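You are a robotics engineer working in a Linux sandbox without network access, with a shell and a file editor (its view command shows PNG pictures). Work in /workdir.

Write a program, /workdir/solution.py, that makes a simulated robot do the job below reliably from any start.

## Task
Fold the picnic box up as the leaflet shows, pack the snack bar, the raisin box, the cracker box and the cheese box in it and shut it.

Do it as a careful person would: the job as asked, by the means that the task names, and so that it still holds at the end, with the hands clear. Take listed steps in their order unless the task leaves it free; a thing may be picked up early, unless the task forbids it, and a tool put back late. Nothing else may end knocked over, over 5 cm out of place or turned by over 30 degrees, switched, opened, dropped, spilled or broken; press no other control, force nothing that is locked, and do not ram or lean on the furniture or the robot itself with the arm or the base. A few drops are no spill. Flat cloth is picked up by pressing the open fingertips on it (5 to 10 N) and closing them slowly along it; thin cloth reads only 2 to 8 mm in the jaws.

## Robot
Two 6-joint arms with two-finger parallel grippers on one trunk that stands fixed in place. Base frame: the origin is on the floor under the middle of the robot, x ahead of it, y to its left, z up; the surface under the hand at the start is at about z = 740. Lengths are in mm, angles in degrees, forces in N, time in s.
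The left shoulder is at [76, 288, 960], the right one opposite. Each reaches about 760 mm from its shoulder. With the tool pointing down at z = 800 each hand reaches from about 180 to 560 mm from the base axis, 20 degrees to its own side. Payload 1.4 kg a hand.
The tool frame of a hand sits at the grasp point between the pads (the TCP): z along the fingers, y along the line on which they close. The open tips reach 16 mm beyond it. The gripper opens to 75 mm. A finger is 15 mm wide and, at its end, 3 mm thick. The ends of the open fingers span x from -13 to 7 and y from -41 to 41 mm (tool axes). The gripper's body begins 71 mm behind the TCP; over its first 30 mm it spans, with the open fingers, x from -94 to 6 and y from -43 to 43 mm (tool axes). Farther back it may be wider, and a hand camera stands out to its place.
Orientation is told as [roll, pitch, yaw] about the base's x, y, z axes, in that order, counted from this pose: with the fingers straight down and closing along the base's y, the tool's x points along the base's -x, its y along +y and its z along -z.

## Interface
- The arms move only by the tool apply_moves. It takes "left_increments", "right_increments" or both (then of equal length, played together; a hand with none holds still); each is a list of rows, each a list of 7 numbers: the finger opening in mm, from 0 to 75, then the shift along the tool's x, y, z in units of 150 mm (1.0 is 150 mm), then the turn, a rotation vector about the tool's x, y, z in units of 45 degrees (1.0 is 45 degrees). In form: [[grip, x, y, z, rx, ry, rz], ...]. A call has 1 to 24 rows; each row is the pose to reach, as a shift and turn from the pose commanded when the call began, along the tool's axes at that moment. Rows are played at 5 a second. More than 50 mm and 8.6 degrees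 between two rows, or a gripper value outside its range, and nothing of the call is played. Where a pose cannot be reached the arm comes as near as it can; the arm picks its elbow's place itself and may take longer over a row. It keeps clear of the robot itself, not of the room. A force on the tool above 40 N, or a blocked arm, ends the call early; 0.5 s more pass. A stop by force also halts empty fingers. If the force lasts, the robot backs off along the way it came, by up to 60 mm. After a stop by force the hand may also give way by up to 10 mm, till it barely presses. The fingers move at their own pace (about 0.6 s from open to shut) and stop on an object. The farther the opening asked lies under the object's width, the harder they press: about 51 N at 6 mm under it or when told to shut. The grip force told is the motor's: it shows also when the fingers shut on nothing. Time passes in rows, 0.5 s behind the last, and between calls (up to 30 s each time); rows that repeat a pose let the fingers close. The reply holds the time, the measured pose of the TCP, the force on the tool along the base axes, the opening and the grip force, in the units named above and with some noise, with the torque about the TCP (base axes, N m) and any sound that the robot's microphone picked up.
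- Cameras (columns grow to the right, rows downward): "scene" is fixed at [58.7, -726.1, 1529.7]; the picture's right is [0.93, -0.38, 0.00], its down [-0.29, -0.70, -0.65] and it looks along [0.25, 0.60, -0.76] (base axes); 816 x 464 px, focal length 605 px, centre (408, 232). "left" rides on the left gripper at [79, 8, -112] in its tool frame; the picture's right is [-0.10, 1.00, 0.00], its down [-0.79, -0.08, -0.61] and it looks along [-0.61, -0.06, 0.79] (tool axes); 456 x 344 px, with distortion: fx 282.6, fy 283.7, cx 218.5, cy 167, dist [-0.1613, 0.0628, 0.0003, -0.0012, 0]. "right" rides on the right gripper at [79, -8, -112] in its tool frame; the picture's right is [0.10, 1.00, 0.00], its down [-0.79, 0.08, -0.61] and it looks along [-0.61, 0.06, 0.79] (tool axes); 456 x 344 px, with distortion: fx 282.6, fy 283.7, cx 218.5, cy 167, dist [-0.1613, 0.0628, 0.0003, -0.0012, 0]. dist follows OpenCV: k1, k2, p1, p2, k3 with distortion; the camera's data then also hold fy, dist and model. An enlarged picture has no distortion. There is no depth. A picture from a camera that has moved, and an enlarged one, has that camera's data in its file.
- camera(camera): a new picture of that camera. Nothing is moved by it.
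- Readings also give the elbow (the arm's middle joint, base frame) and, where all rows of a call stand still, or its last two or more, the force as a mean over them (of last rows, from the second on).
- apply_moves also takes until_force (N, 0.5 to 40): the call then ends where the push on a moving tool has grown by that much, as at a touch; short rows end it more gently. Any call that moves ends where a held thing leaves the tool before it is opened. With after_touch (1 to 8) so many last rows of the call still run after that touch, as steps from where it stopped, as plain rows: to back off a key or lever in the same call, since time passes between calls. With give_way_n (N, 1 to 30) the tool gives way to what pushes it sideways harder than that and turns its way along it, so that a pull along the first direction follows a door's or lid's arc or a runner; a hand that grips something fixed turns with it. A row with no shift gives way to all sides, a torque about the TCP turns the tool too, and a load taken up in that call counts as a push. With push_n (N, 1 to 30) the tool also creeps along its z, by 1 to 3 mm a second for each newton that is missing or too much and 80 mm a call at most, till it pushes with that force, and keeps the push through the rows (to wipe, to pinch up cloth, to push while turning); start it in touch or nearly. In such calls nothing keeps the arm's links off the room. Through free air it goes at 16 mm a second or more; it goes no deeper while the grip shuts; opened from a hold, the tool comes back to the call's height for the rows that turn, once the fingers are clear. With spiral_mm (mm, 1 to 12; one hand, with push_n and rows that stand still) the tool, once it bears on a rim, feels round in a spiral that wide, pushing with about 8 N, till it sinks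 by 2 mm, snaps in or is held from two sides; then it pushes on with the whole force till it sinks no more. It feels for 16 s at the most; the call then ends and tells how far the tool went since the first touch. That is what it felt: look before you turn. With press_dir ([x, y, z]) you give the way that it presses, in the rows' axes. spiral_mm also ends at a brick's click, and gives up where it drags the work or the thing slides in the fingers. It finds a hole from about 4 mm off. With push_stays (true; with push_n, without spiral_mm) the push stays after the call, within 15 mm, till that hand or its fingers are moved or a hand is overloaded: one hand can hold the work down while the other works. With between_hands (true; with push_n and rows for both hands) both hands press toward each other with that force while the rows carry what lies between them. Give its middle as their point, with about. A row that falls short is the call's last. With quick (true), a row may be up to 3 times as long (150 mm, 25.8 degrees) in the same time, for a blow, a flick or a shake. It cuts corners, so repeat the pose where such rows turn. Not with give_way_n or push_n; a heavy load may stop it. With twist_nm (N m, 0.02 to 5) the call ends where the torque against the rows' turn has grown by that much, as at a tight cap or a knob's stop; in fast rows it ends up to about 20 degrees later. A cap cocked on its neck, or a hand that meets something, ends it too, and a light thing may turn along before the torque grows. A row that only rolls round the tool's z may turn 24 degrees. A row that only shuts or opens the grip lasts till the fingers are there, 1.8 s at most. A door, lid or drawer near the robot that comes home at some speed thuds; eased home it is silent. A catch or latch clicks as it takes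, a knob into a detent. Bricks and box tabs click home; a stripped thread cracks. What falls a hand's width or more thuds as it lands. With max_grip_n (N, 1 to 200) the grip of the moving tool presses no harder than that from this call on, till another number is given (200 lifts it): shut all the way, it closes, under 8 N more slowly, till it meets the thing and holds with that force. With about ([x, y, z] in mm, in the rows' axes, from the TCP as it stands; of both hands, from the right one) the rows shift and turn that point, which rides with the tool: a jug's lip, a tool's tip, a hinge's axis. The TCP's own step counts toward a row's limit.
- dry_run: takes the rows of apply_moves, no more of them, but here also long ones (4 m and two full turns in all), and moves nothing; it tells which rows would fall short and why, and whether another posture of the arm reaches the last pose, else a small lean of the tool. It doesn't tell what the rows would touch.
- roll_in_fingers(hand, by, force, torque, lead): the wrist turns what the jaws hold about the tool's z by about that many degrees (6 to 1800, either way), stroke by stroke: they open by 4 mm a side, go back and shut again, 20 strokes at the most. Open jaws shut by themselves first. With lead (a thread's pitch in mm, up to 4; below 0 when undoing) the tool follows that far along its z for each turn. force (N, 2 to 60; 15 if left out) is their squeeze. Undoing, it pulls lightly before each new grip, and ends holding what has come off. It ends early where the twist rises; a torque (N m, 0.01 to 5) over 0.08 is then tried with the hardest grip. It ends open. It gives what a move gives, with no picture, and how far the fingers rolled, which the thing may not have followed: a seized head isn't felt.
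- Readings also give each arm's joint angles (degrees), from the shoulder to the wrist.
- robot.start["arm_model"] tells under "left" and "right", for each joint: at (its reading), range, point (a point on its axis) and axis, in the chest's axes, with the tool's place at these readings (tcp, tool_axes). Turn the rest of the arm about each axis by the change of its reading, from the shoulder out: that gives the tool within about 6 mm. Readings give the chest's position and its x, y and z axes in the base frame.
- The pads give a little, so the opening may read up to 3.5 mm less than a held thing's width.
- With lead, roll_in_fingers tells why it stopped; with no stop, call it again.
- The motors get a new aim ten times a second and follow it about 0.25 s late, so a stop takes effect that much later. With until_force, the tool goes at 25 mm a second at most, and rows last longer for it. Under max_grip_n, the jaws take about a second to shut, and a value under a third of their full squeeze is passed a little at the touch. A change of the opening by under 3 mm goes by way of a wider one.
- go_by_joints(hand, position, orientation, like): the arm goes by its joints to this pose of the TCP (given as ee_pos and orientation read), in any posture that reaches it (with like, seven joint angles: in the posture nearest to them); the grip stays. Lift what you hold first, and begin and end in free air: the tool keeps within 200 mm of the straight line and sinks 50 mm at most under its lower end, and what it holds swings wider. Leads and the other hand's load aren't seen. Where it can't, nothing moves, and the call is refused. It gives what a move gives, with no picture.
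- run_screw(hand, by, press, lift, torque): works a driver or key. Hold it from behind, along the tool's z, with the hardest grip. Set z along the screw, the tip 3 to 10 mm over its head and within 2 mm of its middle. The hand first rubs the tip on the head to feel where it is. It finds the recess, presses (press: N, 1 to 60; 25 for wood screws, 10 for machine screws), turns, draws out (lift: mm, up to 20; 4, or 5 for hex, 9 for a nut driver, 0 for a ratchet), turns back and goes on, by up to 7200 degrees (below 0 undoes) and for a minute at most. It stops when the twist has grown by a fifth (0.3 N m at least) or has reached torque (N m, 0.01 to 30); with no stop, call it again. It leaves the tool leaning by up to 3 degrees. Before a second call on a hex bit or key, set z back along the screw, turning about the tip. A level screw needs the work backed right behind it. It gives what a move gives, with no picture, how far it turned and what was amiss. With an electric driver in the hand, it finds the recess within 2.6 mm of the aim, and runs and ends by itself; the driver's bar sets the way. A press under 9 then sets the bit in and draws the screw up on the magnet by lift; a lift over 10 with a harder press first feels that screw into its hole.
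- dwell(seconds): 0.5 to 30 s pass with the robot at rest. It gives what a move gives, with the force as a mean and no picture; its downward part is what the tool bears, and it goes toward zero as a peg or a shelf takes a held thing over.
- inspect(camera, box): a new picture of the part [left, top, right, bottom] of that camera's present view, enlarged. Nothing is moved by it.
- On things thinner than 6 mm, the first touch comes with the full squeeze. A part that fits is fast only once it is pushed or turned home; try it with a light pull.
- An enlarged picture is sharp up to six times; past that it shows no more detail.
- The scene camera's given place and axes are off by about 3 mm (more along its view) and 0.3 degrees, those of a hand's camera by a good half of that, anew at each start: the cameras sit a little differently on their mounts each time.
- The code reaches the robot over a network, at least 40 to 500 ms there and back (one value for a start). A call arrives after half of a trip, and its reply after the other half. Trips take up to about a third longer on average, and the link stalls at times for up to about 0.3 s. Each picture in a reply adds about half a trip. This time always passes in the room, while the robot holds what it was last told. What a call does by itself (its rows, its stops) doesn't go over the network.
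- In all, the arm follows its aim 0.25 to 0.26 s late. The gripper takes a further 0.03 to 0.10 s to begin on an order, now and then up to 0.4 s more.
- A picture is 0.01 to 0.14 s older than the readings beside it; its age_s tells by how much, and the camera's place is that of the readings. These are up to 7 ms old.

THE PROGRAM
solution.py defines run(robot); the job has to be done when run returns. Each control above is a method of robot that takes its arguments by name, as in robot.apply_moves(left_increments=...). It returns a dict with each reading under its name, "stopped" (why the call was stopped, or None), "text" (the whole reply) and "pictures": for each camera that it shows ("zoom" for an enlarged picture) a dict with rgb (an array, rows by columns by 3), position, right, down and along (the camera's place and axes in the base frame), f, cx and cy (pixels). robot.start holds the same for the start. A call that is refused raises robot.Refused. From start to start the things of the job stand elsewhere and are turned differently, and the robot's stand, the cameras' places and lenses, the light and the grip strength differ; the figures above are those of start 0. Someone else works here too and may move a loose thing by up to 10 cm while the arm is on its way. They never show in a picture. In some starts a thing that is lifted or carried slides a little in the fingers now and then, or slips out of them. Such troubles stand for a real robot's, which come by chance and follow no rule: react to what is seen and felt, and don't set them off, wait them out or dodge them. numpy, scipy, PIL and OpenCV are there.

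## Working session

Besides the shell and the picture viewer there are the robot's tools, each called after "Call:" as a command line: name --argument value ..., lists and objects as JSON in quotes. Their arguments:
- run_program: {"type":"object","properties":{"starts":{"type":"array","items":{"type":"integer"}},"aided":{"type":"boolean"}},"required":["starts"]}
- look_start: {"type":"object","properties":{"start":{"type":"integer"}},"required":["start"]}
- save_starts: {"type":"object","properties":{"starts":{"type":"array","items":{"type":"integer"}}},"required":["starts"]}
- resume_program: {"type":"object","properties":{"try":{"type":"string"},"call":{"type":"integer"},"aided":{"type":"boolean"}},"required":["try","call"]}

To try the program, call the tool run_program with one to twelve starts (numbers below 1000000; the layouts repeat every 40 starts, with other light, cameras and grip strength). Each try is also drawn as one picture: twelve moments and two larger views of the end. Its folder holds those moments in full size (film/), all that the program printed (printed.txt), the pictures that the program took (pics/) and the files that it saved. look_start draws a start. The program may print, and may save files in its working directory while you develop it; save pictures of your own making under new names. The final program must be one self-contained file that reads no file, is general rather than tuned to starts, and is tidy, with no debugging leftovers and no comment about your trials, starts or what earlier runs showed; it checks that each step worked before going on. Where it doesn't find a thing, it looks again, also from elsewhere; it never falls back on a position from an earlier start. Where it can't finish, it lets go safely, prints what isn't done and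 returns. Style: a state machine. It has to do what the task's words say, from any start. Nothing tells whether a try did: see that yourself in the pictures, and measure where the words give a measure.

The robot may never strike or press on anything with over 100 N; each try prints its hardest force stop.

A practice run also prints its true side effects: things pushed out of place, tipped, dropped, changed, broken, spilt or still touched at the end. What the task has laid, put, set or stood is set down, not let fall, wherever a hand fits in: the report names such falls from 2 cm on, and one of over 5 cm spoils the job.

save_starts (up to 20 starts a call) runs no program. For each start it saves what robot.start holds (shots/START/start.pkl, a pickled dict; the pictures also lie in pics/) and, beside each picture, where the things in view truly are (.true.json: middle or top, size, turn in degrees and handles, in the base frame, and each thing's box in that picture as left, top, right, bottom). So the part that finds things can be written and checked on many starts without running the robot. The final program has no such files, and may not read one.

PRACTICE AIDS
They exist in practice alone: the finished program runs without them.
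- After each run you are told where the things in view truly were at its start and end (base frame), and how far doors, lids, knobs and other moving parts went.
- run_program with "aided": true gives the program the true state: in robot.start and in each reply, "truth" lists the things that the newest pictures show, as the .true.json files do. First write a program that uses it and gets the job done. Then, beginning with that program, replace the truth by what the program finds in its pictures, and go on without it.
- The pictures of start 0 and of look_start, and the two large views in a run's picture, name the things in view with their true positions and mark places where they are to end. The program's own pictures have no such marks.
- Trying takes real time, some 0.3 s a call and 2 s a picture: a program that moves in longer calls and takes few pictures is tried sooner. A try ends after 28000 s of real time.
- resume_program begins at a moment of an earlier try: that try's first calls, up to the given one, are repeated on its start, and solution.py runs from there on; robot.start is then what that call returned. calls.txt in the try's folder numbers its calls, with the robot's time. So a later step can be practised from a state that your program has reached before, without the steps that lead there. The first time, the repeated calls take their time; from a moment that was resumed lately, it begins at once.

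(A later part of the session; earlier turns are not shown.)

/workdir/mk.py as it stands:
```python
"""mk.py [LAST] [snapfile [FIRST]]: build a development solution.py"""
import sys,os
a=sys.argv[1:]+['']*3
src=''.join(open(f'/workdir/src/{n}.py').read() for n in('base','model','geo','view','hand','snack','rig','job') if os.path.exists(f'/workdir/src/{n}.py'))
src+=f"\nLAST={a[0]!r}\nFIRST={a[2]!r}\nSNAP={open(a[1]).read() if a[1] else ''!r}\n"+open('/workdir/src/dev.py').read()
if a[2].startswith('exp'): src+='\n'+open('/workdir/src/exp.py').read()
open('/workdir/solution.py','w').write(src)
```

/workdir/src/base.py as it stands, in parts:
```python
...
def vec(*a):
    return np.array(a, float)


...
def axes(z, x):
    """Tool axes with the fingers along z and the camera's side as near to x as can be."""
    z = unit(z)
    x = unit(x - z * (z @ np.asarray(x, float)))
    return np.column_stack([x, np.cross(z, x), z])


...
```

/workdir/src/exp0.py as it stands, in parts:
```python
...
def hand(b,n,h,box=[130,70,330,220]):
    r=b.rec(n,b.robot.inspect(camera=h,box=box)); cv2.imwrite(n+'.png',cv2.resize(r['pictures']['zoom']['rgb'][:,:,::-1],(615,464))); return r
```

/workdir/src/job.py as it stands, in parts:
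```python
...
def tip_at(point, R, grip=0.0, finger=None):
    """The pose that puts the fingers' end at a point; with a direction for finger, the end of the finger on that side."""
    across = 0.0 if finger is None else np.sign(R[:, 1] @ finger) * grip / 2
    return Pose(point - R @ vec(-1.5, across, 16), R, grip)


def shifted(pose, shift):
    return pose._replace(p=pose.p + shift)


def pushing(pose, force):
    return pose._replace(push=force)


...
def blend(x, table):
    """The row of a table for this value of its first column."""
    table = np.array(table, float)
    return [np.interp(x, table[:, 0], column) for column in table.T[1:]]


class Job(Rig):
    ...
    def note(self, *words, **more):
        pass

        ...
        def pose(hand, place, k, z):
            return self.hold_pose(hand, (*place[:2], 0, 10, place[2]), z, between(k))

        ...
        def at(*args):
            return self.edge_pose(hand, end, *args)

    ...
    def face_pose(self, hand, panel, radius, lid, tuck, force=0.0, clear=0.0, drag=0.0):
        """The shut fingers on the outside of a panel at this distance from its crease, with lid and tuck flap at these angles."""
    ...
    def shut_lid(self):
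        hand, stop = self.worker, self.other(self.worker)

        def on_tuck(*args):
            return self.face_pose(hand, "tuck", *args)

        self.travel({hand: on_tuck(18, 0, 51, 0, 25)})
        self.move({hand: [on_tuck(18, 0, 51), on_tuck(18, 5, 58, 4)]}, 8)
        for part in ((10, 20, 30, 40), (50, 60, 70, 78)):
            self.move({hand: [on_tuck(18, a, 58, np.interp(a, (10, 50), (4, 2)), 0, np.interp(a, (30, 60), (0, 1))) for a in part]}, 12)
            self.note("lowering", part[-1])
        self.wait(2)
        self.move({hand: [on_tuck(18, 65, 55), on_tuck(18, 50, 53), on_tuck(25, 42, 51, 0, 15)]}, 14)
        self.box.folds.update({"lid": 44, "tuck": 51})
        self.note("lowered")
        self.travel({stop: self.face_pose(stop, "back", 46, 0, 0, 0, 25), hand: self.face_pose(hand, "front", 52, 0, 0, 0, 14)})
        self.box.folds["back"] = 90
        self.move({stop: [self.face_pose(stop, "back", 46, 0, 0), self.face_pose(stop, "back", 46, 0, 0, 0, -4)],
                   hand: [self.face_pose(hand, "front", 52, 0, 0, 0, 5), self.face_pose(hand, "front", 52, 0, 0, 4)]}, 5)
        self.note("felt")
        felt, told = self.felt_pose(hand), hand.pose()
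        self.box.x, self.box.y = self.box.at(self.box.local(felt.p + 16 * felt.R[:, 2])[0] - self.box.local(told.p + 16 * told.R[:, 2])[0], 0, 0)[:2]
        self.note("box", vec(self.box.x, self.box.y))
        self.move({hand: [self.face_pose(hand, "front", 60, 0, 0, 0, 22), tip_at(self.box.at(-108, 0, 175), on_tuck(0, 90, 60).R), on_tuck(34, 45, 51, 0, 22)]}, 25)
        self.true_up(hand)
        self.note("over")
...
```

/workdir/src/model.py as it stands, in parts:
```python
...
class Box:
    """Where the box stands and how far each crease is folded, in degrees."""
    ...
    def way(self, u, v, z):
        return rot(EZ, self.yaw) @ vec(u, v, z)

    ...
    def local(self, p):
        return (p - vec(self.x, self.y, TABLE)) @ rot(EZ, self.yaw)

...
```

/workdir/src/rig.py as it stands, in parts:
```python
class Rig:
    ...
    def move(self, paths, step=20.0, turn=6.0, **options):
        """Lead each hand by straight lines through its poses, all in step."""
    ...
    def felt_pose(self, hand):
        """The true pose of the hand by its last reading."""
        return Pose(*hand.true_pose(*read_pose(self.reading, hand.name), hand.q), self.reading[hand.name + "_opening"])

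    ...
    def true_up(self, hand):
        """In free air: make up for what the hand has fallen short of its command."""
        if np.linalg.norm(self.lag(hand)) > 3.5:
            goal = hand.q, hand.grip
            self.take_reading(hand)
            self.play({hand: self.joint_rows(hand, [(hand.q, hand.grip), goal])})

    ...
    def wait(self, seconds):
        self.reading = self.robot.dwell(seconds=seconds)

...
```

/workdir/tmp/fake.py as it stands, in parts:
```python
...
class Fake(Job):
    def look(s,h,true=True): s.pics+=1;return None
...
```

```bash
cd /workdir; cat src/view.py; cat tmp/tr.py; echo ----; cat tmp/fake.py; echo ---; cat runs/061*/printed.txt
```

```text
def chroma(rgb):
    r, g, b = cv2.GaussianBlur(rgb.astype(np.float32), (0, 0), 0.7).transpose(2, 0, 1)
    return np.log((r + 6) / (b + 6)), np.log((g + 6) / (r + 6)), (r + g + b) / 3, (r + g) / 2 - b


def colour_cast(rgb):
    """How far a camera's picture of the blue table is off its plain colour; None if it shows too little of it."""
    warm, green, light, _ = chroma(rgb)
    blue = (green - warm > 0.14) & (light > 40)
    if blue.mean() < 0.05:
        return None
    return np.median(warm[blue]) + 0.25, np.median(green[blue]) - 0.15


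class View:
    """One picture with its camera; R takes the base frame to the camera's axes."""

    def __init__(self, picture, cast=None):
        self.rgb = picture["rgb"]
        self.R = Rot.from_matrix([picture["right"], picture["down"], picture["along"]]).as_matrix()
        self.p = np.array(picture["position"], float)
        self.f = vec(picture["f"], picture.get("fy", picture["f"]))
        self.centre = vec(picture["cx"], picture["cy"]) - 0.5
        self.dist = np.array(picture.get("dist", np.zeros(5)), float)
        self.size = vec(*self.rgb.shape[1::-1])
        cast = cast or colour_cast(self.rgb) or (0, 0)
        warm, green, self.light, self.yellow = chroma(self.rgb)
        self.warm, self.green = warm - cast[0], green - cast[1]
        self.card = ((self.warm > 0.65) & (self.green > -0.45) & (self.green < -0.08)).astype(np.float32)
        self.table = ((self.green - self.warm > 0.2) & (self.warm > -0.6) & (self.green < 0.32)).astype(np.float32)

    def project(self, points, R=None, p=None):
        """Pixels of these points, and which of them lie in the picture."""
        c = (points - (self.p if p is None else p)) @ (self.R if R is None else R).T
        xy = c[:, :2] / np.maximum(c[:, 2:], 1.0)
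        r2 = (xy * xy).sum(1, keepdims=True)
        k1, k2, p1, p2, _ = self.dist
        near = np.minimum(r2, 2.0)
        swirl = 2 * xy[:, :1] * xy[:, 1:] * vec(p1, p2) + (near + 2 * xy * xy) * vec(p2, p1)
        px = (xy * (1 + k1 * near + k2 * near * near) + swirl) * self.f + self.centre
        return px, (c[:, 2] > 20) & (r2[:, 0] < 2) & (px > 2).all(1) & (px < self.size - 3).all(1)

    def rays(self, px):
        K = np.array([[self.f[0], 0, self.centre[0]], [0, self.f[1], self.centre[1]], [0, 0, 1]])
        xy = cv2.undistortPoints(np.asarray(px, float).reshape(-1, 1, 2), K, self.dist).reshape(-1, 2)
        return np.c_[xy, np.ones(len(xy))] @ self.R

    def on_level(self, px, z):
        d = self.rays(px)
        return self.p + d * ((z - self.p[2]) / d[:, 2:])


def sample(image, px):
    px = px.astype(np.float32)
    if px.ndim == 2:
        return image[tuple(np.clip(np.round(px[:, ::-1]).astype(int), 0, np.array(image.shape[:2]) - 1).T)]
    return cv2.remap(image, px[..., 0], px[..., 1], cv2.INTER_LINEAR, borderMode=cv2.BORDER_REPLICATE)


def depth_to_card(origin, points, Rs, ts, skip=None):
    """For the ray to each point, the share of its length at which it first meets a panel."""
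    first = np.full(len(points), np.inf)
    for i, name in enumerate(NAMES):
        o, d = (origin - ts[i]) @ Rs[i], (points - origin) @ Rs[i]
        k = (BOARD / 2 - o[2]) / np.where(np.abs(d[:, 2]) < 1e-6, 1e-6, d[:, 2])
        hit = (k > 0) & within(PANELS[name][3], o[:2] + k[:, None] * d[:, :2], 0.5)
        if skip is not None:
            hit &= skip != i
        first = np.where(hit, np.minimum(first, k), first)
    return first


def find_edges(view, box, reach, R=None, p=None):
    """Look for the box's outline within reach (mm) of where it is expected: panels, flat points, pixels, normals."""
    eye = view.p if p is None else p
    Rs, ts = box.frames()
    Rp, tp = Rs[EDGE_PANEL], ts[EDGE_PANEL]
    above = np.einsum("ij,ij->i", eye - tp, Rp[:, :, 2]) - BOARD / 2
    flat = np.c_[EDGE_AT, np.where(above > 0, BOARD, 0.0)]
    points = np.einsum("nij,nj->ni", Rp, flat) + tp
    out = np.einsum("nij,nj->ni", Rp[:, :, :2], EDGE_NORMAL)
    px, seen = view.project(points, R, p)
    far = np.linalg.norm(points - eye, axis=1)
    along = view.project(points + np.cross(Rp[:, :, 2], out), R, p)[0] - px
    normal = np.c_[along[:, 1], -along[:, 0]] / (np.linalg.norm(along, axis=1)[:, None] + 1e-9)
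    across = ((view.project(points + out, R, p)[0] - px) * normal).sum(1)
    normal *= np.sign(across)[:, None]
    scale = view.f[0] / far
    seen &= np.abs(across) > 0.2 * scale
    seen &= depth_to_card(eye, points, Rs, ts, EDGE_PANEL) > 1 - 4 / far
    seen &= np.isinf(depth_to_card(eye, points + 6 * out, Rs, ts))
    i = np.flatnonzero(seen)
    if len(i) == 0:
        return i, flat[i], px[i], normal[i], scale[i]
    span = np.clip(reach * scale[i], 2.5, 60)[:, None]
    steps = np.arange(-int(span.max()) - 2, int(span.max()) + 3, 1.0)
    line = px[i, None] + normal[i, None] * steps[:, None]
    drop = sample(view.yellow, line - 0.7 * normal[i, None]) - sample(view.yellow, line + 0.7 * normal[i, None])
    beyond = line + normal[i, None] * (3 + 2.2 * scale[i, None, None])
    good = (sample(view.card, line - 2.5 * normal[i, None]) > 0.5) & (sample(view.table, beyond) > 0.5)
    score = np.where(good & (np.abs(steps) <= span), drop * np.exp(-0.5 * (steps / span) ** 2), 0)
    k = np.clip(score.argmax(1), 1, len(steps) - 2)
    a, b, c = (drop[np.arange(len(i)), k + j] for j in (-1, 0, 1))
    shift = steps[k] + np.clip(0.5 * (a - c) / np.minimum(a - 2 * b + c, -1e-3), -1, 1)
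    found = score.max(1) > 7
    i, shift = i[found], shift[found]
    return EDGE_PANEL[i], flat[i], px[i] + normal[i] * shift[:, None], normal[i], scale[i]


def edge_errors(view, edges, frames, R=None, p=None):
    """How far the outline lies from the edges found, in units of what is to be expected."""
    panel, flat, px, normal, scale = edges
    points = np.einsum("nij,nj->ni", frames[0][panel], flat) + frames[1][panel]
    return ((view.project(points, R, p)[0] - px) * normal).sum(1) / np.hypot(0.5, 0.5 * scale)


def settle(errors, x, spread, soft=1.5, rounds=3):
    """Robust least squares of errors(x), with x held to zero by its spread; also gives the weight of the result."""
    for _ in range(rounds):
        e = errors(x)
        J = np.column_stack([(errors(x + d) - e) / 1e-3 for d in np.eye(len(x)) * 1e-3])
        w = 1 / (1 + (e / soft) ** 2)
        weight = J.T @ (J * w[:, None]) + np.diag(1 / spread ** 2)
        x = x - np.linalg.solve(weight, J.T @ (w * e) + x / spread ** 2)
    return x, weight


def agreement(view, box):
    """Card minus table inside the box's outline, counted in pixels."""
    mask = np.zeros(view.card.shape, np.uint8)
    for R, t, name in zip(*box.frames(), NAMES):
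        corners = PANELS[name][3]
        rim = np.linspace(corners, np.roll(corners, -1, 0), 3, endpoint=False).transpose(1, 0, 2).reshape(-1, 2)
        px = view.project(np.c_[rim, np.full(len(rim), BOARD / 2)] @ R.T + t)[0]
        cv2.fillPoly(mask, [np.round(np.clip(px, -2000, 3000)).astype(np.int32)], 1)
    inside = mask > 0
    return view.card[inside].sum() - view.table[inside].sum()


def search_box(views, box, reach, turn):
    """The pose within this reach and turn of the given one that best fits the pictures, roughly, and how well."""
    Rs, ts = Box(0, 0, 0, box.folds).frames()
    inner = np.einsum("nij,nj->ni", Rs[EDGE_PANEL, :, :2], EDGE_AT - 9 * EDGE_NORMAL) + ts[EDGE_PANEL]
    outer = np.einsum("nij,nj->ni", Rs[EDGE_PANEL, :, :2], EDGE_AT + 9 * EDGE_NORMAL) + ts[EDGE_PANEL]
    best, step = box.copy(), max(reach / 14, 4.0)
    while True:
        shifts = np.arange(-reach, reach + 0.1, step)
        shifts = np.array([(x, y, 0) for x in shifts for y in shifts]) + vec(best.x, best.y, 0)
        clear = [np.isinf(depth_to_card(v.p, outer @ rot(EZ, best.yaw).T + vec(best.x, best.y, 0), *best.frames())) for v in views]
        found = []
        for yaw in best.yaw + np.linspace(-turn, turn, 2 * int(np.ceil(turn * 3 / step)) + 1):
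            score = np.zeros(len(shifts))
            for view, free in zip(views, clear):
                for points, sign in ((inner[::3], 1), (outer[free][::3], -1)):
                    px, seen = view.project((points @ rot(EZ, yaw).T + shifts[:, None]).reshape(-1, 3))
                    score += sign * (seen * sample(view.card - view.table, px)).reshape(len(shifts), -1).sum(1)
            found.append((score.max(), *shifts[score.argmax(), :2], yaw))
        score, best.x, best.y, best.yaw = max(found)
        if step <= 4:
            return best, score
        reach, turn, step = 1.5 * step, step / 2, max(step / 3, 4.0)


def moved_camera(view, x):
    """The camera's axes and place after a shift and a turn (degrees) about a point before it."""
    turn = expm(np.radians(x[3:]))
    pivot = view.p + 150 * view.R[2]
    return view.R @ turn.T, pivot + x[:3] + turn @ (view.p - pivot)


def place_camera(view, box, spread):
    """Where a camera truly is, from the box's outline: its shift and turn, and the weight of that; None if it is not seen."""
    x, frames = np.zeros(6), box.frames()
    for reach in (36, 24, 12, 6, 3, 2):
        edges = find_edges(view, box, reach, *moved_camera(view, x))
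        if len(edges[0]) < 35:
            return None
        x, weight = settle(lambda y: edge_errors(view, edges, frames, *moved_camera(view, y)), x, spread, max(1.5, reach / 2))
    if np.median(np.abs(edge_errors(view, edges, frames, *moved_camera(view, x)))) > 0.8:
        return None
    return x, weight


def fit_box(views, box, folds=(), reach=12.0, slack=15.0):
    """Fit the box's pose and these folds to its edges; gives the box, what is uncertain of each, and the edges that agree."""
    spread = np.r_[slack, slack, slack / 3, np.full(len(folds), 12.0), np.tile([0.3, 0.3, 1.0, 0.3, 0.3, 0.3], len(views))]
    n = 3 + len(folds)

    def posed(x):
        new = Box(box.x + x[0], box.y + x[1], box.yaw + x[2], box.folds)
        new.folds.update({name: box.folds.get(name, 0.0) + d for name, d in zip(folds, x[3:])})
        return new, [moved_camera(v, y) for v, y in zip(views, x[n:].reshape(-1, 6))]

    def errors(x):
        new, cameras = posed(x)
        frames = new.frames()
        return np.concatenate([edge_errors(v, e, frames, *c) for v, e, c in zip(views, edges, cameras)])

    x = np.zeros(len(spread))
    for r in (reach, reach * 0.6, reach * 0.3, 2):
        new, cameras = posed(x)
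        edges = [find_edges(v, new, max(r, 2), *c) for v, c in zip(views, cameras)]
        x, weight = settle(errors, x, spread, max(1.5, r / 2))
    doubt = np.sqrt(np.diag(np.linalg.inv(weight)))
    return posed(x)[0], dict(zip(("x", "y", "yaw", *folds), doubt)), int((np.abs(errors(x)) < 2).sum())
"""tr.py rundir c0 c1: truth folds per call"""
import sys,pickle,numpy as np
L=pickle.load(open(sys.argv[1]+'/log.pkl','rb'))
for n,name,r,qs in L:
    if int(sys.argv[2])<=n<=int(sys.argv[3]) and 'truth' in r and 'left_ee_pos' in r:
        T={t['name']:t for t in r['truth']};b=T.get('picnic box')
        print(n,name[:5],b and (b['centre'][:2],b['yaw']+90),{k[11:]:t['now'] for k,t in T.items() if 'now' in t and (len(sys.argv)<5 or any(w in k for w in sys.argv[4:]))},'L',np.round(r['left_ee_pos']),r['left_wrist_force'],'R',np.round(r['right_ee_pos']),r['right_wrist_force'])
----
"""kinematic dry run: fake.py starts [first_state]"""
import sys,os,pickle,json,time
exec(''.join(open(f'/workdir/src/{n}.py').read() for n in('base','model','geo','view','hand','snack','rig','job') if os.path.exists(f'/workdir/src/{n}.py')))
VERBOSE=os.environ.get('V')
sys.path.insert(0,'/workdir/tmp');from s1 import truth
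class FakeRobot:
    class Refused(Exception): pass
    def __init__(s,S): s.start=S; s.t=0; s.P={h:read_pose(S,h) for h in HANDS}; s.n=0; s.g={h:75. for h in HANDS}
    def reading(s):
        r={'stopped':None,'heard':'click'}
        for h in HANDS: r.update({h+'_ee_pos':s.P[h][0],h+'_orientation':Rot.from_matrix(s.P[h][1]@DOWN).as_euler('xyz',degrees=True),h+'_wrist_force':[0,0,0],h+'_wrist_torque':[0,0,0],h+'_opening':s.g[h],h+'_finger_force':0})
        return r
    def apply_moves(s,**k):
        for h in HANDS:
            rows=k.get(h+'_increments')
            if rows:
                p0,R0=s.P[h];a=(p0,R0);n=len(rows);assert n<=24
                for r in rows:
                    b=(p0+R0@np.array(r[1:4])*150,R0@expm(np.radians(np.array(r[4:])*45)));assert np.linalg.norm(b[0]-a[0])<50 and np.degrees(np.linalg.norm(logm(a[1].T@b[1])))<8.6;a=b
                s.P[h]=a;s.g[h]=r[0]
        s.t+=n*.2+.8;s.n+=1;return s.reading()
    def dwell(s,seconds): s.t+=seconds+.3;return s.reading()
class Fake(Job):
    def look(s,h,true=True): s.pics+=1;return None
    def measure(s,*a,**k): pass
    def note(s,*a,**k):
        if os.environ.get('N'): print('      ',a[0],s.low.round(),round(s.miss,1),*sorted(s.hit));s.low=np.full(4,999.);s.miss=0;s.hit=set()
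        if a[0] in('park','pack') and (a[2]<8 or VERBOSE): print('    ',a[0],a[1],round(a[2],1),*[np.round(x).astype(int) for x in a[3:]])
    def zoom(s,*a): pass
    def tab(s,*a): pass
    def find_snacks(s):
        if not s.snacks: s.snacks={n:Snack(n,*t['centre'][:2],t['yaw']) for n,t in s.T.items() if n in SNACKS}
    def tipshot(s,*a): pass
    def touch(s,h,p): s.move({h:[p]})
    def locate(s,*f): pass
    def force(s,h): return -h.pose().push
    def play(s,rows,**o):
        n=max(len(r) for r in rows.values())
        for i in range(0,n,2):
            st={h:(rows[h][min(i,len(rows[h])-1)] if h in rows else (h.q,h.grip)) for h in s.hands}
            for h in rows:
                q,g=st[h];ob=s.other(h).balls(*st[s.other(h)]);r=s.room(h,q,g,ob);b=h.balls(q,g)
                c=card_gaps(b,s.box);s.hit|={h.name[0]+':'+NAMES[j]+'%d'%(c[j]//3*3) for j in np.flatnonzero(c<0) if NAMES[j] in('lid','tuck','back','left wing','right wing')}
                s.low=np.minimum(s.low,[r[2],min(r[3]+30,gap(b[:17],ob),gap(b,ob[:17])),(b[:33,2]-b[:33,3]).min()-740,r[5]]);s.lim=np.minimum(s.lim,np.minimum(q-h.arm.lo,h.arm.hi-q))
        return super().play(rows,**o)
def make(k):
    S=pickle.load(open(f'/workdir/shots/{k}/start.pkl','rb'));T=truth(k)
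    J=Fake(FakeRobot(S));b=T['picnic box'];J.box=Box(b['centre'][0],b['centre'][1],b['yaw']+90);J.pics=0;J.T=T
    for h in J.hands:
        def wrap(h=h,f=h.command):
            def c(p,R,q):
                o=f(p,R,q)
                if q is not h.arm.q0: J.miss=max(J.miss,o[3])
                return o
            h.command=c
        wrap()
    J.worker=J.hands[int(J.box.y<0)];J.low=np.full(4,999.);J.lim=np.full(6,999.);J.miss=0;J.hit=set()
    return J
def go(J,state,last='done',show=True):
    while state not in(last,'done'):
        J.low=np.full(4,999.);J.lim=np.full(6,999.);J.miss=0;J.hit=set();t=J.robot.t;c=time.time()
        try: nxt=getattr(J,state)()
        except Trouble as e: nxt='done';print('  TROUBLE',state,e)
        bad=J.low[0]<42 or J.low[1]<55 or J.low[2]<6 or J.low[3]<15 or J.miss>6
        if show or bad: print(f'  {state:14s} t{J.robot.t-t:4.0f} cpu{time.time()-c:3.0f} stand/arm/table/leaf',J.low.round().astype(int),'lim',J.lim.round().astype(int),'miss',round(J.miss,1),'BAD' if bad else '',*sorted(J.hit))
        state=nxt
if __name__=='__main__':
    for k in eval(sys.argv[1]):
        J=make(k);print(k,round(J.box.x),round(J.box.y),round(J.box.yaw));go(J,sys.argv[2],sys.argv[3] if len(sys.argv)>3 else 'done',len(eval(sys.argv[1]))<4)
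---
== shut_lid 276 t 562.0
279 lowering 40 tip [-24, 4, 170] d [-3, -1, -3] a 0 F [1, 0, 3] H 0 | 410 -2 -1 tu52 li38 RW91 LW91 RT93 fr86 LT92 ba91 RO90 LI87
280 lowering 78 tip [-71, 4, 91] d [1, -1, 0] a 0 F [0, 0, 2] H 0 | 410 -2 -1 tu52 fr86 li79 RW91 RT93 LW91 LFE90 LT92 RO90 LI87
282 lowered tip [-33, 5, 188] d [-1, 0, 1] a 0 F [-1, 0, -1] H 0 | 410 -2 -1 tu51 li46 RW91 LW91 RT93 fr86 LT92 ba91 RO90 LFE90
284 felt tip [-72, 4, 54] d [2, -1, 0] a 0 F [-2, -2, 1] H 0 | 414 -6 3 ba91 fr87 li45 tu51 LI87 LFE90 LW91 LT92 LO90 RW91
284 box [411.5, -11.0] tip [-73, 4, 54] d [2, -1, 0] a 0 F [-2, -2, 1] H 0 | 414 -6 3 ba91 fr87 li45 tu51 LI87 LFE90 LW91 LT92 LO90 RW91
285 over tip [-60, 5, 179] d [0, 0, 0] a 0 F [-3, -3, -1] H 0 | 414 -6 2 ba91 tu51 li45 LW91 LI87 LT92 LO90 RW91 RT93 RO90
286 tuck 0 tip [-58, 4, 158] d [-1, 0, 1] a 0 F [0, 0, 1] H 0 | 414 -6 2 tu51 ba91 li45 LW91 LI87 LT92 LO90 RW91 RT93 fr87
287 tuck 1 tip [-69, 3, 131] d [-3, -2, -2] a 0 F [2, 1, 1] H -1 | 414 -6 2 tu56 ba91 li55 fr87 LW91 LI87 LT92 LO90 RW91 RT93
288 tuck 2 tip [-66, 2, 114] d [-5, -3, -3] a 1 F [0, 2, 1] H 0 | 417 -6 3 tu73 ba91 li60 fr87 LW91 LI87 LT92 LO90 RW91 RT93
289 tuck 3 tip [-59, 2, 106] d [-3, -3, -2] a 1 F [-4, -1, 2] H 0 | 422 -7 3 tu84 ba91 li62 fr87 LW91 LI87 LT92 LO90 RW91 RT93 LFE90
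290 tuck 4 tip [-62, 3, 90] d [-2, -2, -1] a 1 F [-5, 0, 3] H 0 | 422 -7 3 tu84 ba91 fr87 li68 LW91 LI87 LT92 LO90 RW91 LFE90 RT93
291 tuck 5 tip [-64, 3, 72] d [-1, -2, 0] a 0 F [-4, 1, 4] H -1 | 423 -7 2 tu81 ba91 fr88 li76 LW91 LI87 LT92 LFE90 LO90 RW91 RT93
292 free tip [-49, 5, 116] d [-16, 0, -2] a 3 F [-7, -2, 2] H -1 | 423 -7 2 ba91 tu55 li67 fr88 LW91 LI87 LT92 LO90 RW91 RT93 RO90
294 shut tip [-58, 1, 65] d [-14, -4, 0] a 3 F [-6, -7, 26] H 0 | 423 -7 2 ba91 tu4 fr86 li88 LW91 LI87 LT92 LFE90 RW91 RT93 LO90
295 off tip [-44, 6, 138] d [-1, 1, -1] a 0 F [0, 0, -1] H 2 | 423 -7 2 tu19 ba91 li58 fr86 LW91 RW91 LT92 RT93 LI87 RO90 LFE90
297 end tip [-44, 6, 139] d [-1, 1, 0] a 0 F [0, 0, -1] H 1 | 423 -7 2 tu19 ba91 li58 fr86 LW91 RW91 LT92 LI87 RT93 LO90 RO90
== done 297 t 618.8
```

```bash
cd /workdir; python3 - <<'E'
s=open('src/job.py').read()
a=s.index("        self.move({stop: [self.face_pose(stop, \"back\", 46, 0, 0), self")
new='''        self.move({stop: [self.face_pose(stop, "back", 46, 0, 0), self.face_pose(stop, "back", 46, 0, 0, 3)],
                   hand: [self.face_pose(hand, "front", 52, 0, 0, 0, 5), self.face_pose(hand, "front", 52, 0, 0, 4)]}, 5)
        self.note("felt")
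        self.shift_box(self.tip_error(hand)[0])
        backed = self.box.local(self.felt_tip(stop))[0]
        self.move({hand: [self.face_pose(hand, "front", 60, 0, 0, 0, 22), tip_at(self.box.at(-108, 0, 175), on_tuck(0, 90, 60).R), on_tuck(32, 45, 51, 0, 22)]}, 25)
        self.true_up(hand)
        self.note("over")
        course = ((0, 45, 51, 0, 0), (1, 49, 72, 3.5, -2), (2, 52, 92, 6, -1.2), (3, 55, 108, 6.5, 0.5), (4, 62, 110, 6.5, 1), (5, 68, 108, 6, 1), (6, 74, 102, 4, 1))
        extra = np.zeros(3)
        for k in range(7):
            path = [on_tuck(32, lid, tuck, force, 0, drag) for lid, tuck, force, drag in (blend(max(0, k - part), course) for part in (0.75, 0.5, 0.25, 0))]
            self.move({hand: [pushing(pose, pose.push + extra) for pose in path], stop: [pushing(stop.pose(), self.box.way(-min(3 + k, 5), 0, 0))] * 4}, 10)
            self.shift_box(self.box.local(self.felt_tip(stop))[0] - backed)
            off = self.box.local(self.felt_tip(hand)) - self.box.local(tip_of(on_tuck(32, *course[k][1:3])))
            extra = np.clip(extra - self.box.way(*(off * vec(0.4, 0.2, 0.6))), -4, 4)
            self.note("tuck", k, off, extra, self.box.x)
        self.move({hand: [on_tuck(28, 74, 95, 0, 12), on_tuck(-12, 74, 95, 0, 22), self.face_pose(hand, "lid", 135, 72, 0, 0, 30), self.face_pose(hand, "lid", 112, 72, 0, 0, 15)],
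                   stop: [pushing(stop.pose(), np.zeros(3))] * 4}, 12)
        self.note("free")
        self.move({hand: [self.face_pose(hand, "lid", 112, a, 0, force) for a, force in ((72, 1), (82, 4), (92, 10))]}, 6)
        self.wait(6)
        self.note("shut")
        self.move({hand: [self.face_pose(hand, "lid", 112, 90, 0, 0, clear) for clear in (0, 10, 70)], stop: [self.face_pose(stop, "back", 46, 0, 0, 0, clear) for clear in (0, 5, 30)]}, 12)
        self.note("off")
        self.wait(8)
        self.look(None)
        self.note("end")
        return "done"

    def felt_tip(self, hand):
        return tip_of(self.felt_pose(hand))

    def tip_error(self, hand):
        """How far the fingers' end is from where it is told to be, in the box's axes."""
        return self.box.local(self.felt_tip(hand)) - self.box.local(tip_of(hand.pose()))

    def shift_box(self, u, v=0.0):
        self.box = Box(*self.box.at(u, v, 0)[:2], self.box.yaw, self.box.folds)
'''
s=s[:a]+new
s=s.replace('''def shifted(pose, shift):''','''def tip_of(pose):
    return pose.p + pose.R @ vec(-1.5, 0, 16)


def shifted(pose, shift):''')
open('src/job.py','w').write(s)
E
python3 mk.py done runs/057_start36/snap_shut_lid_276.txt; N=1 python3 tmp/fake.py "[36]" clear_table | tail -20
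```

```text
       tuck creased [ 64. 278. 134. 500.] 4.0 r:right wing-3 r:tuck-3 r:tuck-6
       left tuck [ 68. 397. 151. 500.] 0.0
  second_wing    t  34 cpu  1 stand/arm/table/leaf [999 999 999 999] lim [122  68  11   3  20  23] miss 0 
       lowering [170. 299. 221. 500.] 0.0 r:tuck-3 r:tuck-6
       lowering [ 68. 267. 146. 500.] 0.0
       lowered [ 79. 267. 156. 500.] 0.0
       felt [ -2. 161.  64. 500.] 0.0
       over [  8.  95.  92. 500.] 0.0
       tuck [145.  83.  65. 500.] 0.0 l:back-6 l:lid-3
       tuck [123.  92.  64. 500.] 0.0 l:back-3 l:lid-6 r:tuck-3
       tuck [ 96.  99.  64. 500.] 0.0 l:back-3 l:back-6 l:lid-6 r:tuck-6
       tuck [ 89. 104.  64. 500.] 0.0 l:back-6 l:lid-3 r:tuck-6 r:tuck-9
       tuck [ 76. 109.  64. 500.] 0.0 l:back-6 l:lid-3 r:tuck-9
       tuck [ 66. 118.  64. 500.] 0.0 l:back-6 l:lid-3 r:tuck-12 r:tuck-9
       tuck [ 54. 126.  64. 500.] 0.0 l:back-6 l:lid-3 r:tuck-12 r:tuck-6
       free [ 47.  79.  65. 500.] 0.0 l:back-3 l:lid-3 r:tuck-3 r:tuck-6
       shut [ 94.  80. 112. 500.] 0.0 r:lid-12 r:lid-3 r:lid-9 r:tuck-12 r:tuck-6 r:tuck-9
       off [ 99.  90.  66. 500.] 0.0 r:lid-12 r:tuck-12 r:tuck-6 r:tuck-9
       end [999. 999. 999. 999.] 0
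  shut_lid       t  59 cpu  2 stand/arm/table/leaf [999 999 999 999] lim [91 62 22 23 40 40] miss 0 
```

Call:
resume_program --try "057_start36" --call 276 --aided true

```text
start 36: the program ran to its end; ended at 622 s after 22 calls; force stops 0; side effects: picnic lid is still touched; picture: runs/062_start36/film.png
truly, at the start (base frame, mm): picnic box middle [418.0, 38.0, 741.0], turned -93.0 degrees; snack bar middle [623.0, 368.0, 750.0], turned 67.0 degrees; picnic box inside top [422.0, 38.0, 743.0], turned -93.0 degrees; raisin box middle [390.0, 379.0, 768.0], turned -180.0 degrees; cracker box middle [508.0, -349.0, 768.0], turned -51.0 degrees; cheese box middle [389.0, -328.0, 765.0], turned 152.0 degrees; picnic box left outer wall middle [425.0, 178.0, 741.0], turned to 0.0 degrees (shut 90.0, open 0.0); picnic box left wall top middle [427.0, 212.0, 741.0], turned to 0.0 degrees (shut 90.0, open 0.0); picnic box left front ear middle [328.0, 177.0, 741.0], turned to -0.0 degrees (shut 90.0, open 0.0); picnic box left inner wall middle [429.0, 247.0, 741.0], turned to 0.0 degrees (shut 90.0, open 0.0); picnic box left back ear middle [522.0, 168.0, 741.0], turned to 0.0 degrees (shut 90.0, open 0.0); picnic box front wall middle [321.0, 43.0, 741.0], turned to 0.0 degrees (shut 90.0, open 0.0); picnic box right front ear middle [315.0, -92.0, 741.0], turned to -0.0 degrees (shut 90.0, open 0.0); picnic box back wall middle [516.0, 33.0, 741.0], turned to -0.0 degrees (shut 90.0, open 0.0); picnic box right outer wall middle [411.0, -102.0, 741.0], turned to 0.0 degrees (shut 90.0, open 0.0); picnic box right wall top middle [409.0, -137.0, 741.0], turned to 0.0 degrees (shut 90.0, open 0.0)
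truly, at the end (base frame, mm): picnic box middle [419.0, -5.0, 741.0], turned -88.0 degrees; snack bar middle [392.0, 3.0, 753.0], turned -89.0 degrees; raisin box middle [445.0, 51.0, 771.0], turned 178.0 degrees; cracker box middle [447.0, -6.0, 771.0], turned 0.0 degrees; picnic box tuck flap middle [347.0, -8.0, 877.0], turned to 25.3 degrees (shut 90.0, open 0.0); picnic box back wall middle [485.0, -3.0, 773.0], turned to 91.0 degrees (shut 90.0, open 0.0); picnic box lid middle [430.0, -5.0, 839.0], turned to 56.6 degrees (shut 90.0, open 0.0); picnic box front wall middle [352.0, -7.0, 773.0], turned to 89.4 degrees (shut 90.0, open 0.0); picnic box right lid wing middle [419.0, -102.0, 820.0], turned to 90.8 degrees (shut 90.0, open 0.0); picnic box left lid wing middle [413.0, 91.0, 820.0], turned to 90.6 degrees (shut 90.0, open 0.0); picnic box left wall top middle [416.0, 100.0, 804.0], turned to 91.9 degrees (shut 90.0, open 0.0); picnic box right wall top middle [423.0, -110.0, 804.0], turned to 92.6 degrees (shut 90.0, open 0.0); picnic box left outer wall middle [416.0, 103.0, 773.0], turned to 89.6 degrees (shut 90.0, open 0.0); picnic box right outer wall middle [423.0, -114.0, 773.0], turned to 89.6 degrees (shut 90.0, open 0.0); leaflet middle [892.0, -1.0, 873.0], turned -76.0 degrees
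truly, parts that move: picnic box left outer wall turns from 90 (shut) to 0 (open) degrees: 0 at the start, 0 to 89.6 on the way, 89.6 at the end; picnic box left wall top turns from 90 (shut) to 0 (open) degrees: 0 at the start, 0 to 92.7 on the way, 91.9 at the end; picnic box left front ear turns from 90 (shut) to 0 (open) degrees: -0 at the start, -0 to 89.6 on the way, 89.6 at the end; picnic box left inner wall turns from 90 (shut) to 0 (open) degrees: 0 at the start, 0 to 87.4 on the way, 87.4 at the end; picnic box left back ear turns from 90 (shut) to 0 (open) degrees: 0 at the start, 0 to 0 on the way, 0 at the end; picnic box front wall turns from 90 (shut) to 0 (open) degrees: 0 at the start, 0 to 89.5 on the way, 89.4 at the end; picnic box right front ear turns from 90 (shut) to 0 (open) degrees: -0 at the start, -0 to -0 on the way, -0 at the end; picnic box back wall turns from 90 (shut) to 0 (open) degrees: -0 at the start, -0 to 91.2 on the way, 91 at the end
== shut_lid 276 t 562.0
279 lowering 40 tip [-24, 4, 170] d [-3, -1, -3] a 0 F [1, 0, 3] H 0 | 410 -2 -1 tu52 li38 RW91 LW91 RT93 fr86 LT92 ba91 RO90 LI87
280 lowering 78 tip [-71, 5, 90] d [0, 0, 0] a 0 F [2, 1, 1] H 0 | 410 -2 -1 tu52 fr86 li79 RW91 RT93 LW91 LFE90 LT92 RO90 LI87
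282 lowered tip [-33, 4, 187] d [-1, -1, 0] a 0 F [-2, -1, -1] H 0 | 410 -2 -1 tu51 li46 RW91 LW91 RT93 fr86 LT92 ba91 RO90 LFE90
284 felt tip [-73, 3, 53] d [1, -2, 0] a 0 F [-5, -4, 2] H -2 | 410 -3 0 ba91 fr90 li45 tu51 LI87 LW91 LT92 LFE90 LO90 RW91
285 over tip [-57, 5, 180] d [0, 0, 0] a 0 F [0, 0, 0] H 0 | 409 -4 0 ba91 tu51 li45 LW91 LI87 LT92 LO90 RW91 RT93 RO90
286 tuck 0 [5.1, -0.3, 0.5] [-2.0, 0.1, -0.3] 405.5 tip [-50, 4, 158] d [0, 0, 1] a 0 F [0, 0, 1] H 0 | 409 -4 0 tu51 ba91 li45 LW91 LI87 LT92 LO90 RW91 RT93 fr89
287 tuck 1 [-1.4, -2.6, -3.7] [-1.5, 0.6, 1.9] 402.3 tip [-64, 2, 132] d [-5, -3, -4] a 1 F [0, 2, 0] H 0 | 406 -4 0 tu55 ba91 li56 fr89 LW91 LI87 LT92 LO90 RW91 RT93
288 tuck 2 [-0.1, 1.6, 2.7] [-1.4, 0.3, 0.3] 402.3 tip [-59, 7, 123] d [0, 2, 3] a 0 F [-3, -1, 2] H 0 | 406 -4 0 tu56 ba91 li62 fr89 LW91 LI87 LT92 LO90 RW91 RT93
289 tuck 3 [-9.2, -2.0, -3.2] [2.3, 0.6, 2.2] 406.7 tip [-63, 3, 106] d [-5, -2, -3] a 1 F [-4, 0, 4] H 0 | 412 -6 1 ba91 tu56 li69 fr89 LW91 LI87 LT92 LO90 RW91 RT93
290 tuck 4 [-3.5, 1.5, 4.6] [3.7, 0.3, -0.5] 413.7 tip [-60, 7, 99] d [4, 1, 5] a 0 F [-7, 0, 4] H 0 | 420 -5 0 ba91 tu56 li74 fr89 LW91 LI87 LT92 LO90 RW91 RT93 LFE90
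291 tuck 5 [-2.5, -2.2, 0.3] [4.0, 0.7, -0.7] 417.6 tip [-63, 3, 82] d [1, -2, 0] a 1 F [-5, 0, 4] H 0 | 424 -7 1 ba91 tu56 fr89 li82 LW91 LI87 LT92 LO90 RW91 LFE90 RT93
292 tuck 6 [1.2, -2.2, 2.6] [3.5, 1.2, -2.3] 418.0 tip [-64, 3, 72] d [2, -2, 3] a 0 F [-12, -6, 11] H 0 | 424 -7 1 ba91 tu47 fr89 li86 LW91 LI87 LT92 LFE90 LO90 RW91 RT93
293 free tip [-37, 6, 119] d [-4, 1, 1] a 1 F [-2, -2, 1] H 0 | 421 -5 2 ba91 tu51 li64 fr89 RW91 LW91 LI87 LT92 LO90 RT93 RO90
295 shut tip [-46, 1, 66] d [-3, -4, 1] a 1 F [-5, -4, 26] H 0 | 419 -5 2 ba91 li88 tu8 fr89 RW91 RT93 LW91 LI87 LT92 LFE90 RO90
296 off tip [-42, 5, 138] d [1, 0, -1] a 0 F [4, 2, 0] H 0 | 419 -5 2 tu25 ba91 li57 fr89 RW91 LW91 RT93 LT92 LI87 LFE90 RO90
298 end tip [-42, 5, 138] d [1, 0, -1] a 0 F [1, 1, -1] H 0 | 419 -5 2 tu25 ba91 li57 fr89 RW91 LW91 LT92 LI87 RT93 LO90 RO90
== done 298 t 621.4
```

```bash
cd /workdir; python3 - <<'E'
s=open('src/job.py').read()
s=s.replace("((10, 20, 30, 40), (50, 60, 70, 78))","((10, 20, 30, 40), (50, 56, 62))")
s=s.replace('''[on_tuck(18, 65, 55), on_tuck(18, 50, 53), on_tuck(25, 42, 51, 0, 15)]''','''[on_tuck(18, 50, 55), on_tuck(18, 38, 53), on_tuck(25, 32, 51, 0, 15)]''')
s=s.replace('{"lid": 44, "tuck": 51}','{"lid": 35, "tuck": 51}')
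s=s.replace('self.face_pose(stop, "back", 46, 0, 0, 3)]','self.face_pose(stop, "back", 46, 0, 0, 2)]')
s=s.replace('tip_at(self.box.at(-108, 0, 175), on_tuck(0, 90, 60).R), on_tuck(32, 45, 51, 0, 22)]','tip_at(self.box.at(-108, 0, 195), on_tuck(0, 90, 60).R), on_tuck(40, 35, 51, 0, 22)]')
a=s.index('        course = ((0, 45'); b=s.index('        self.move({hand: [on_tuck(28, 74')
s=s[:a]+'''        course = ((0, 40, 35, 51, 0, 0), (1, 40, 47, 60, 1.5, 0), (2, 39, 54, 75, 3.5, -0.6), (3, 38, 56, 92, 5.5, -0.5), (4, 37, 57, 104, 6, 0.5), (5, 37, 59, 110, 6, 1),
                  (6, 37, 64, 110, 6, 1.5), (7, 35, 69, 107, 6, 1.5), (8, 33, 74, 102, 4, 1.5))
        extra = np.zeros(3)
        for k in range(len(course)):
            path = [on_tuck(r, lid, tuck, force, 0, drag) for r, lid, tuck, force, drag in (blend(max(0, k - part), course) for part in (0.67, 0.33, 0))]
            self.move({hand: [pushing(pose, pose.push + extra) for pose in path],
                       stop: [pushing(stop.pose(), self.box.way(-max(1.5, pose.push @ self.box.way(1, 0, 0)), 0, 0)) for pose in path]}, 10)
            self.shift_box(self.box.local(self.felt_tip(stop))[0] - backed)
            off = self.box.local(self.felt_tip(hand)) - self.box.local(tip_of(on_tuck(*course[k][1:4])))
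            extra = np.clip(extra - self.box.way(*(off * vec(0.3, 0.1, 0.3))), -4, 4)
            self.note("tuck", k, off, extra, self.box.x)
'''+s[b:]
s=s.replace('self.face_pose(hand, "lid", 112, 90, 0, 0, clear) for clear in (0, 10, 70)','self.face_pose(hand, "lid", 112, 90, 0, 0, clear) for clear in (0, 10, 110)')
open('src/job.py','w').write(s)
E
python3 mk.py done runs/057_start36/snap_shut_lid_276.txt; N=1 python3 tmp/fake.py "[36]" clear_table | tail -16
```

```text
       felt [ -3. 161.  64. 500.] 0.0
       over [  8.  72.  92. 500.] 0.0
       tuck [169.  74.  65. 500.] 0.0 l:back-6 l:lid-6
       tuck [132.  79.  65. 500.] 0.0 l:back-6 l:lid-6 r:tuck-3 r:tuck-6
       tuck [ 98. 102.  65. 500.] 0.0 l:back-6 l:lid-6 r:tuck-3 r:tuck-6
       tuck [ 84. 109.  64. 500.] 0.0 l:back-3 l:back-6 l:lid-3 l:lid-6 r:tuck-3
       tuck [ 75. 114.  64. 500.] 0.0 l:back-6 l:lid-3 l:lid-6 r:tuck-3 r:tuck-6
       tuck [ 70. 116.  64. 500.] 0.0 l:back-6 l:lid-6 r:tuck-6
       tuck [ 62. 120.  64. 500.] 0.0 l:back-6 l:lid-6 r:tuck-3 r:tuck-6
       tuck [ 55. 126.  64. 500.] 0.0 l:back-6 l:lid-6 r:tuck-6 r:tuck-9
       tuck [ 45. 132.  64. 500.] 0.0 l:back-3 l:back-6 l:lid-3 r:tuck-6
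       free [ 44.  79.  65. 500.] 0.0 l:back-3 r:tuck-3 r:tuck-6 r:tuck-9
       shut [ 94.  80. 112. 500.] 0.0 r:tuck-12 r:tuck-24 r:tuck-9
       off [ 99.  88.  66. 500.] 0.0 r:lid-3 r:tuck-12 r:tuck-15 r:tuck-3 r:tuck-6 r:tuck-9
       end [999. 999. 999. 999.] 0
  shut_lid       t  61 cpu  2 stand/arm/table/leaf [999 999 999 999] lim [95 62 27 23 40 40] miss 0 
```

Call:
resume_program --try "057_start36" --call 276 --aided true

```text
start 36: the program ran to its end; ended at 622 s after 24 calls; force stops 0; side effects: none; picture: runs/063_start36/film.png
truly, at the start (base frame, mm): picnic box middle [418.0, 38.0, 741.0], turned -93.0 degrees; snack bar middle [623.0, 368.0, 750.0], turned 67.0 degrees; picnic box inside top [422.0, 38.0, 743.0], turned -93.0 degrees; raisin box middle [390.0, 379.0, 768.0], turned -180.0 degrees; cracker box middle [508.0, -349.0, 768.0], turned -51.0 degrees; cheese box middle [389.0, -328.0, 765.0], turned 152.0 degrees; picnic box left outer wall middle [425.0, 178.0, 741.0], turned to 0.0 degrees (shut 90.0, open 0.0); picnic box left wall top middle [427.0, 212.0, 741.0], turned to 0.0 degrees (shut 90.0, open 0.0); picnic box left front ear middle [328.0, 177.0, 741.0], turned to -0.0 degrees (shut 90.0, open 0.0); picnic box left inner wall middle [429.0, 247.0, 741.0], turned to 0.0 degrees (shut 90.0, open 0.0); picnic box left back ear middle [522.0, 168.0, 741.0], turned to 0.0 degrees (shut 90.0, open 0.0); picnic box front wall middle [321.0, 43.0, 741.0], turned to 0.0 degrees (shut 90.0, open 0.0); picnic box right front ear middle [315.0, -92.0, 741.0], turned to -0.0 degrees (shut 90.0, open 0.0); picnic box back wall middle [516.0, 33.0, 741.0], turned to -0.0 degrees (shut 90.0, open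 0.0); picnic box right outer wall middle [411.0, -102.0, 741.0], turned to 0.0 degrees (shut 90.0, open 0.0); picnic box right wall top middle [409.0, -137.0, 741.0], turned to 0.0 degrees (shut 90.0, open 0.0)
truly, at the end (base frame, mm): picnic box middle [418.0, -10.0, 741.0], turned -82.0 degrees; snack bar middle [388.0, -6.0, 753.0], turned -82.0 degrees; picnic box inside top [422.0, -10.0, 743.0], turned -82.0 degrees; raisin box middle [434.0, 46.0, 771.0], turned -174.0 degrees; cracker box middle [444.0, -8.0, 771.0], turned 7.0 degrees; cheese box middle [449.0, -60.0, 768.0], turned -172.0 degrees; picnic box back wall middle [483.0, -1.0, 773.0], turned to 91.2 degrees (shut 90.0, open 0.0); picnic box tuck flap middle [394.0, -14.0, 921.0], turned to 56.1 degrees (shut 90.0, open 0.0); picnic box lid middle [452.0, -6.0, 862.0], turned to 27.1 degrees (shut 90.0, open 0.0); picnic box left lid wing middle [417.0, 87.0, 852.0], turned to 90.5 degrees (shut 90.0, open 0.0); picnic box left inner wall middle [404.0, 90.0, 773.0], turned to 87.4 degrees (shut 90.0, open 0.0); picnic box left wall top middle [403.0, 94.0, 804.0], turned to 92.0 degrees (shut 90.0, open 0.0); picnic box right lid wing middle [444.0, -104.0, 852.0], turned to 90.7 degrees (shut 90.0, open 0.0); picnic box left outer wall middle [403.0, 97.0, 773.0], turned to 89.6 degrees (shut 90.0, open 0.0); picnic box right wall top middle [432.0, -115.0, 804.0], turned to 92.6 degrees (shut 90.0, open 0.0); picnic box right outer wall middle [433.0, -118.0, 773.0], turned to 89.6 degrees (shut 90.0, open 0.0)
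truly, parts that move: picnic box left outer wall turns from 90 (shut) to 0 (open) degrees: 0 at the start, 0 to 89.6 on the way, 89.6 at the end; picnic box left wall top turns from 90 (shut) to 0 (open) degrees: 0 at the start, 0 to 92.7 on the way, 92 at the end; picnic box left front ear turns from 90 (shut) to 0 (open) degrees: -0 at the start, -0 to 89.6 on the way, 89.6 at the end; picnic box left inner wall turns from 90 (shut) to 0 (open) degrees: 0 at the start, 0 to 87.4 on the way, 87.4 at the end; picnic box left back ear turns from 90 (shut) to 0 (open) degrees: 0 at the start, 0 to 0 on the way, 0 at the end; picnic box front wall turns from 90 (shut) to 0 (open) degrees: 0 at the start, 0 to 91.2 on the way, 91.2 at the end; picnic box right front ear turns from 90 (shut) to 0 (open) degrees: -0 at the start, -0 to -0 on the way, -0 at the end; picnic box back wall turns from 90 (shut) to 0 (open) degrees: -0 at the start, -0 to 91.2 on the way, 91.2 at the end
-59, 4, 127] d [0, -1, -1] a 0 F [5, 3, 0] H 0 | 410 -2 -1 tu52 li62 fr86 RW91 RT93 LW91 LT92 RO90 LFE90 LI87
282 lowered tip [-10, 5, 204] d [-1, 0, 1] a 0 F [-6, -3, -2] H 0 | 410 -2 -1 tu51 li34 RW91 LW91 RT93 LT92 fr86 ba91 RO90 LI87
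284 felt tip [-73, 4, 53] d [1, -1, 0] a 0 F [-3, -2, 0] H -2 | 413 -8 2 ba91 fr87 li34 LFE90 LI87 LT92 LW91 tu51 LO90 RT93
285 over tip [-43, 5, 200] d [1, 0, 0] a 0 F [-4, -3, -1] H -1 | 412 -8 2 ba91 tu51 li34 LW91 LI87 LT92 LO90 RW91 RT93 RO90
286 tuck 0 [2.2, -0.3, 0.1] [-0.7, 0.0, -0.0] 408.1 tip [-43, 4, 178] d [0, 0, 0] a 0 F [-1, -1, 0] H -1 | 411 -8 2 tu52 ba91 li34 LW91 LI87 LT92 LO90 RW91 RT93 RO90
287 tuck 1 [-2.1, -0.9, -2.4] [-0.0, 0.1, 0.7] 408.1 tip [-72, 4, 142] d [-2, -1, -2] a 0 F [0, -1, 0] H 0 | 411 -8 2 tu52 ba91 li50 LW91 LI87 LT92 fr86 LO90 RW91 RT93
288 tuck 2 [0.4, -2.6, -0.2] [-0.1, 0.4, 0.8] 407.8 tip [-72, 2, 119] d [0, -3, 0] a 0 F [-1, -1, 3] H 0 | 411 -8 2 tu69 ba91 li56 fr86 LW91 LI87 LT92 LO90 RW91 RT93
289 tuck 3 [2.4, -1.9, 0.2] [-0.8, 0.6, 0.7] 406.6 tip [-63, 3, 107] d [1, -2, 0] a 0 F [-3, -1, 3] H 0 | 411 -8 2 tu90 ba91 li57 fr86 LW91 LI87 LT92 LO90 RW91 RT93
290 tuck 4 [-0.9, -1.6, -0.9] [-0.6, 0.7, 1.0] 406.5 tip [-60, 3, 101] d [-1, -2, -1] a 0 F [-3, 0, 3] H 0 | 411 -8 2 tu98 ba91 li59 fr86 LW91 LI87 LT92 RW91 LO90 LFE90
291 tuck 5 [10.0, 0.8, 4.5] [-3.6, 0.7, -0.4] 403.8 tip [-46, 6, 100] d [7, 1, 4] a 1 F [0, 0, 1] H 0 | 408 -8 3 ba91 tu75 li31 fr86 LW91 LI87 RW91 LT92 LO90 LFE90
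292 tuck 6 [6.6, -1.2, 0.1] [-4.0, 0.9, -0.4] 399.3 tip [-52, 4, 86] d [2, -1, 0] a 0 F [0, -1, 2] H 0 | 403 -9 3 ba91 fr86 li32 tu61 LW91 RW91 LI87 LT92 LFE90 LO90
293 tuck 7 [2.4, -0.4, 1.0] [-4.0, 0.9, -0.7] 398.9 tip [-59, 5, 78] d [2, 0, 1] a 0 F [0, 0, 2] H 0 | 402 -9 3 ba91 fr86 li34 tu62 LFE90 LW91 LI87 LT92 RW91 LO90
294 tuck 8 [-4.1, -0.7, -2.8] [-2.8, 1.0, 0.1] 400.1 tip [-69, 4, 65] d [-3, -1, -3] a 0 F [0, 0, 1] H 0 | 402 -9 3 ba91 fr86 li38 tu65 LFE90 LW91 LI87 LT92 LO90 RW91
295 free tip [-39, 3, 116] d [-6, -2, -2] a 1 F [-4, -1, 2] H 0 | 414 -11 7 ba91 tu87 li24 fr86 LW91 LI87 LT92 RW91 LO90 RT93
297 shut tip [-53, -2, 63] d [-9, -7, -2] a 2 F [-6, -5, 25] H 0 | 416 -12 8 ba91 fr91 tu101 li42 LFE90 LW90 LT92 LI87 RW91 LO90
298 off tip [-45, 5, 178] d [-1, 1, -1] a 0 F [0, 0, -1] H 0 | 418 -10 8 ba91 tu56 li27 LW90 RW91 LI87 LT92 RT93 LO90 RO90
300 end tip [-45, 5, 178] d [-1, 1, -1] a 0 F [0, 0, -1] H 0 | 418 -10 8 ba91 tu56 li27 LW90 LI87 LT92 RW91 LO90 RT93 RO90
== done 300 t 622.3
```

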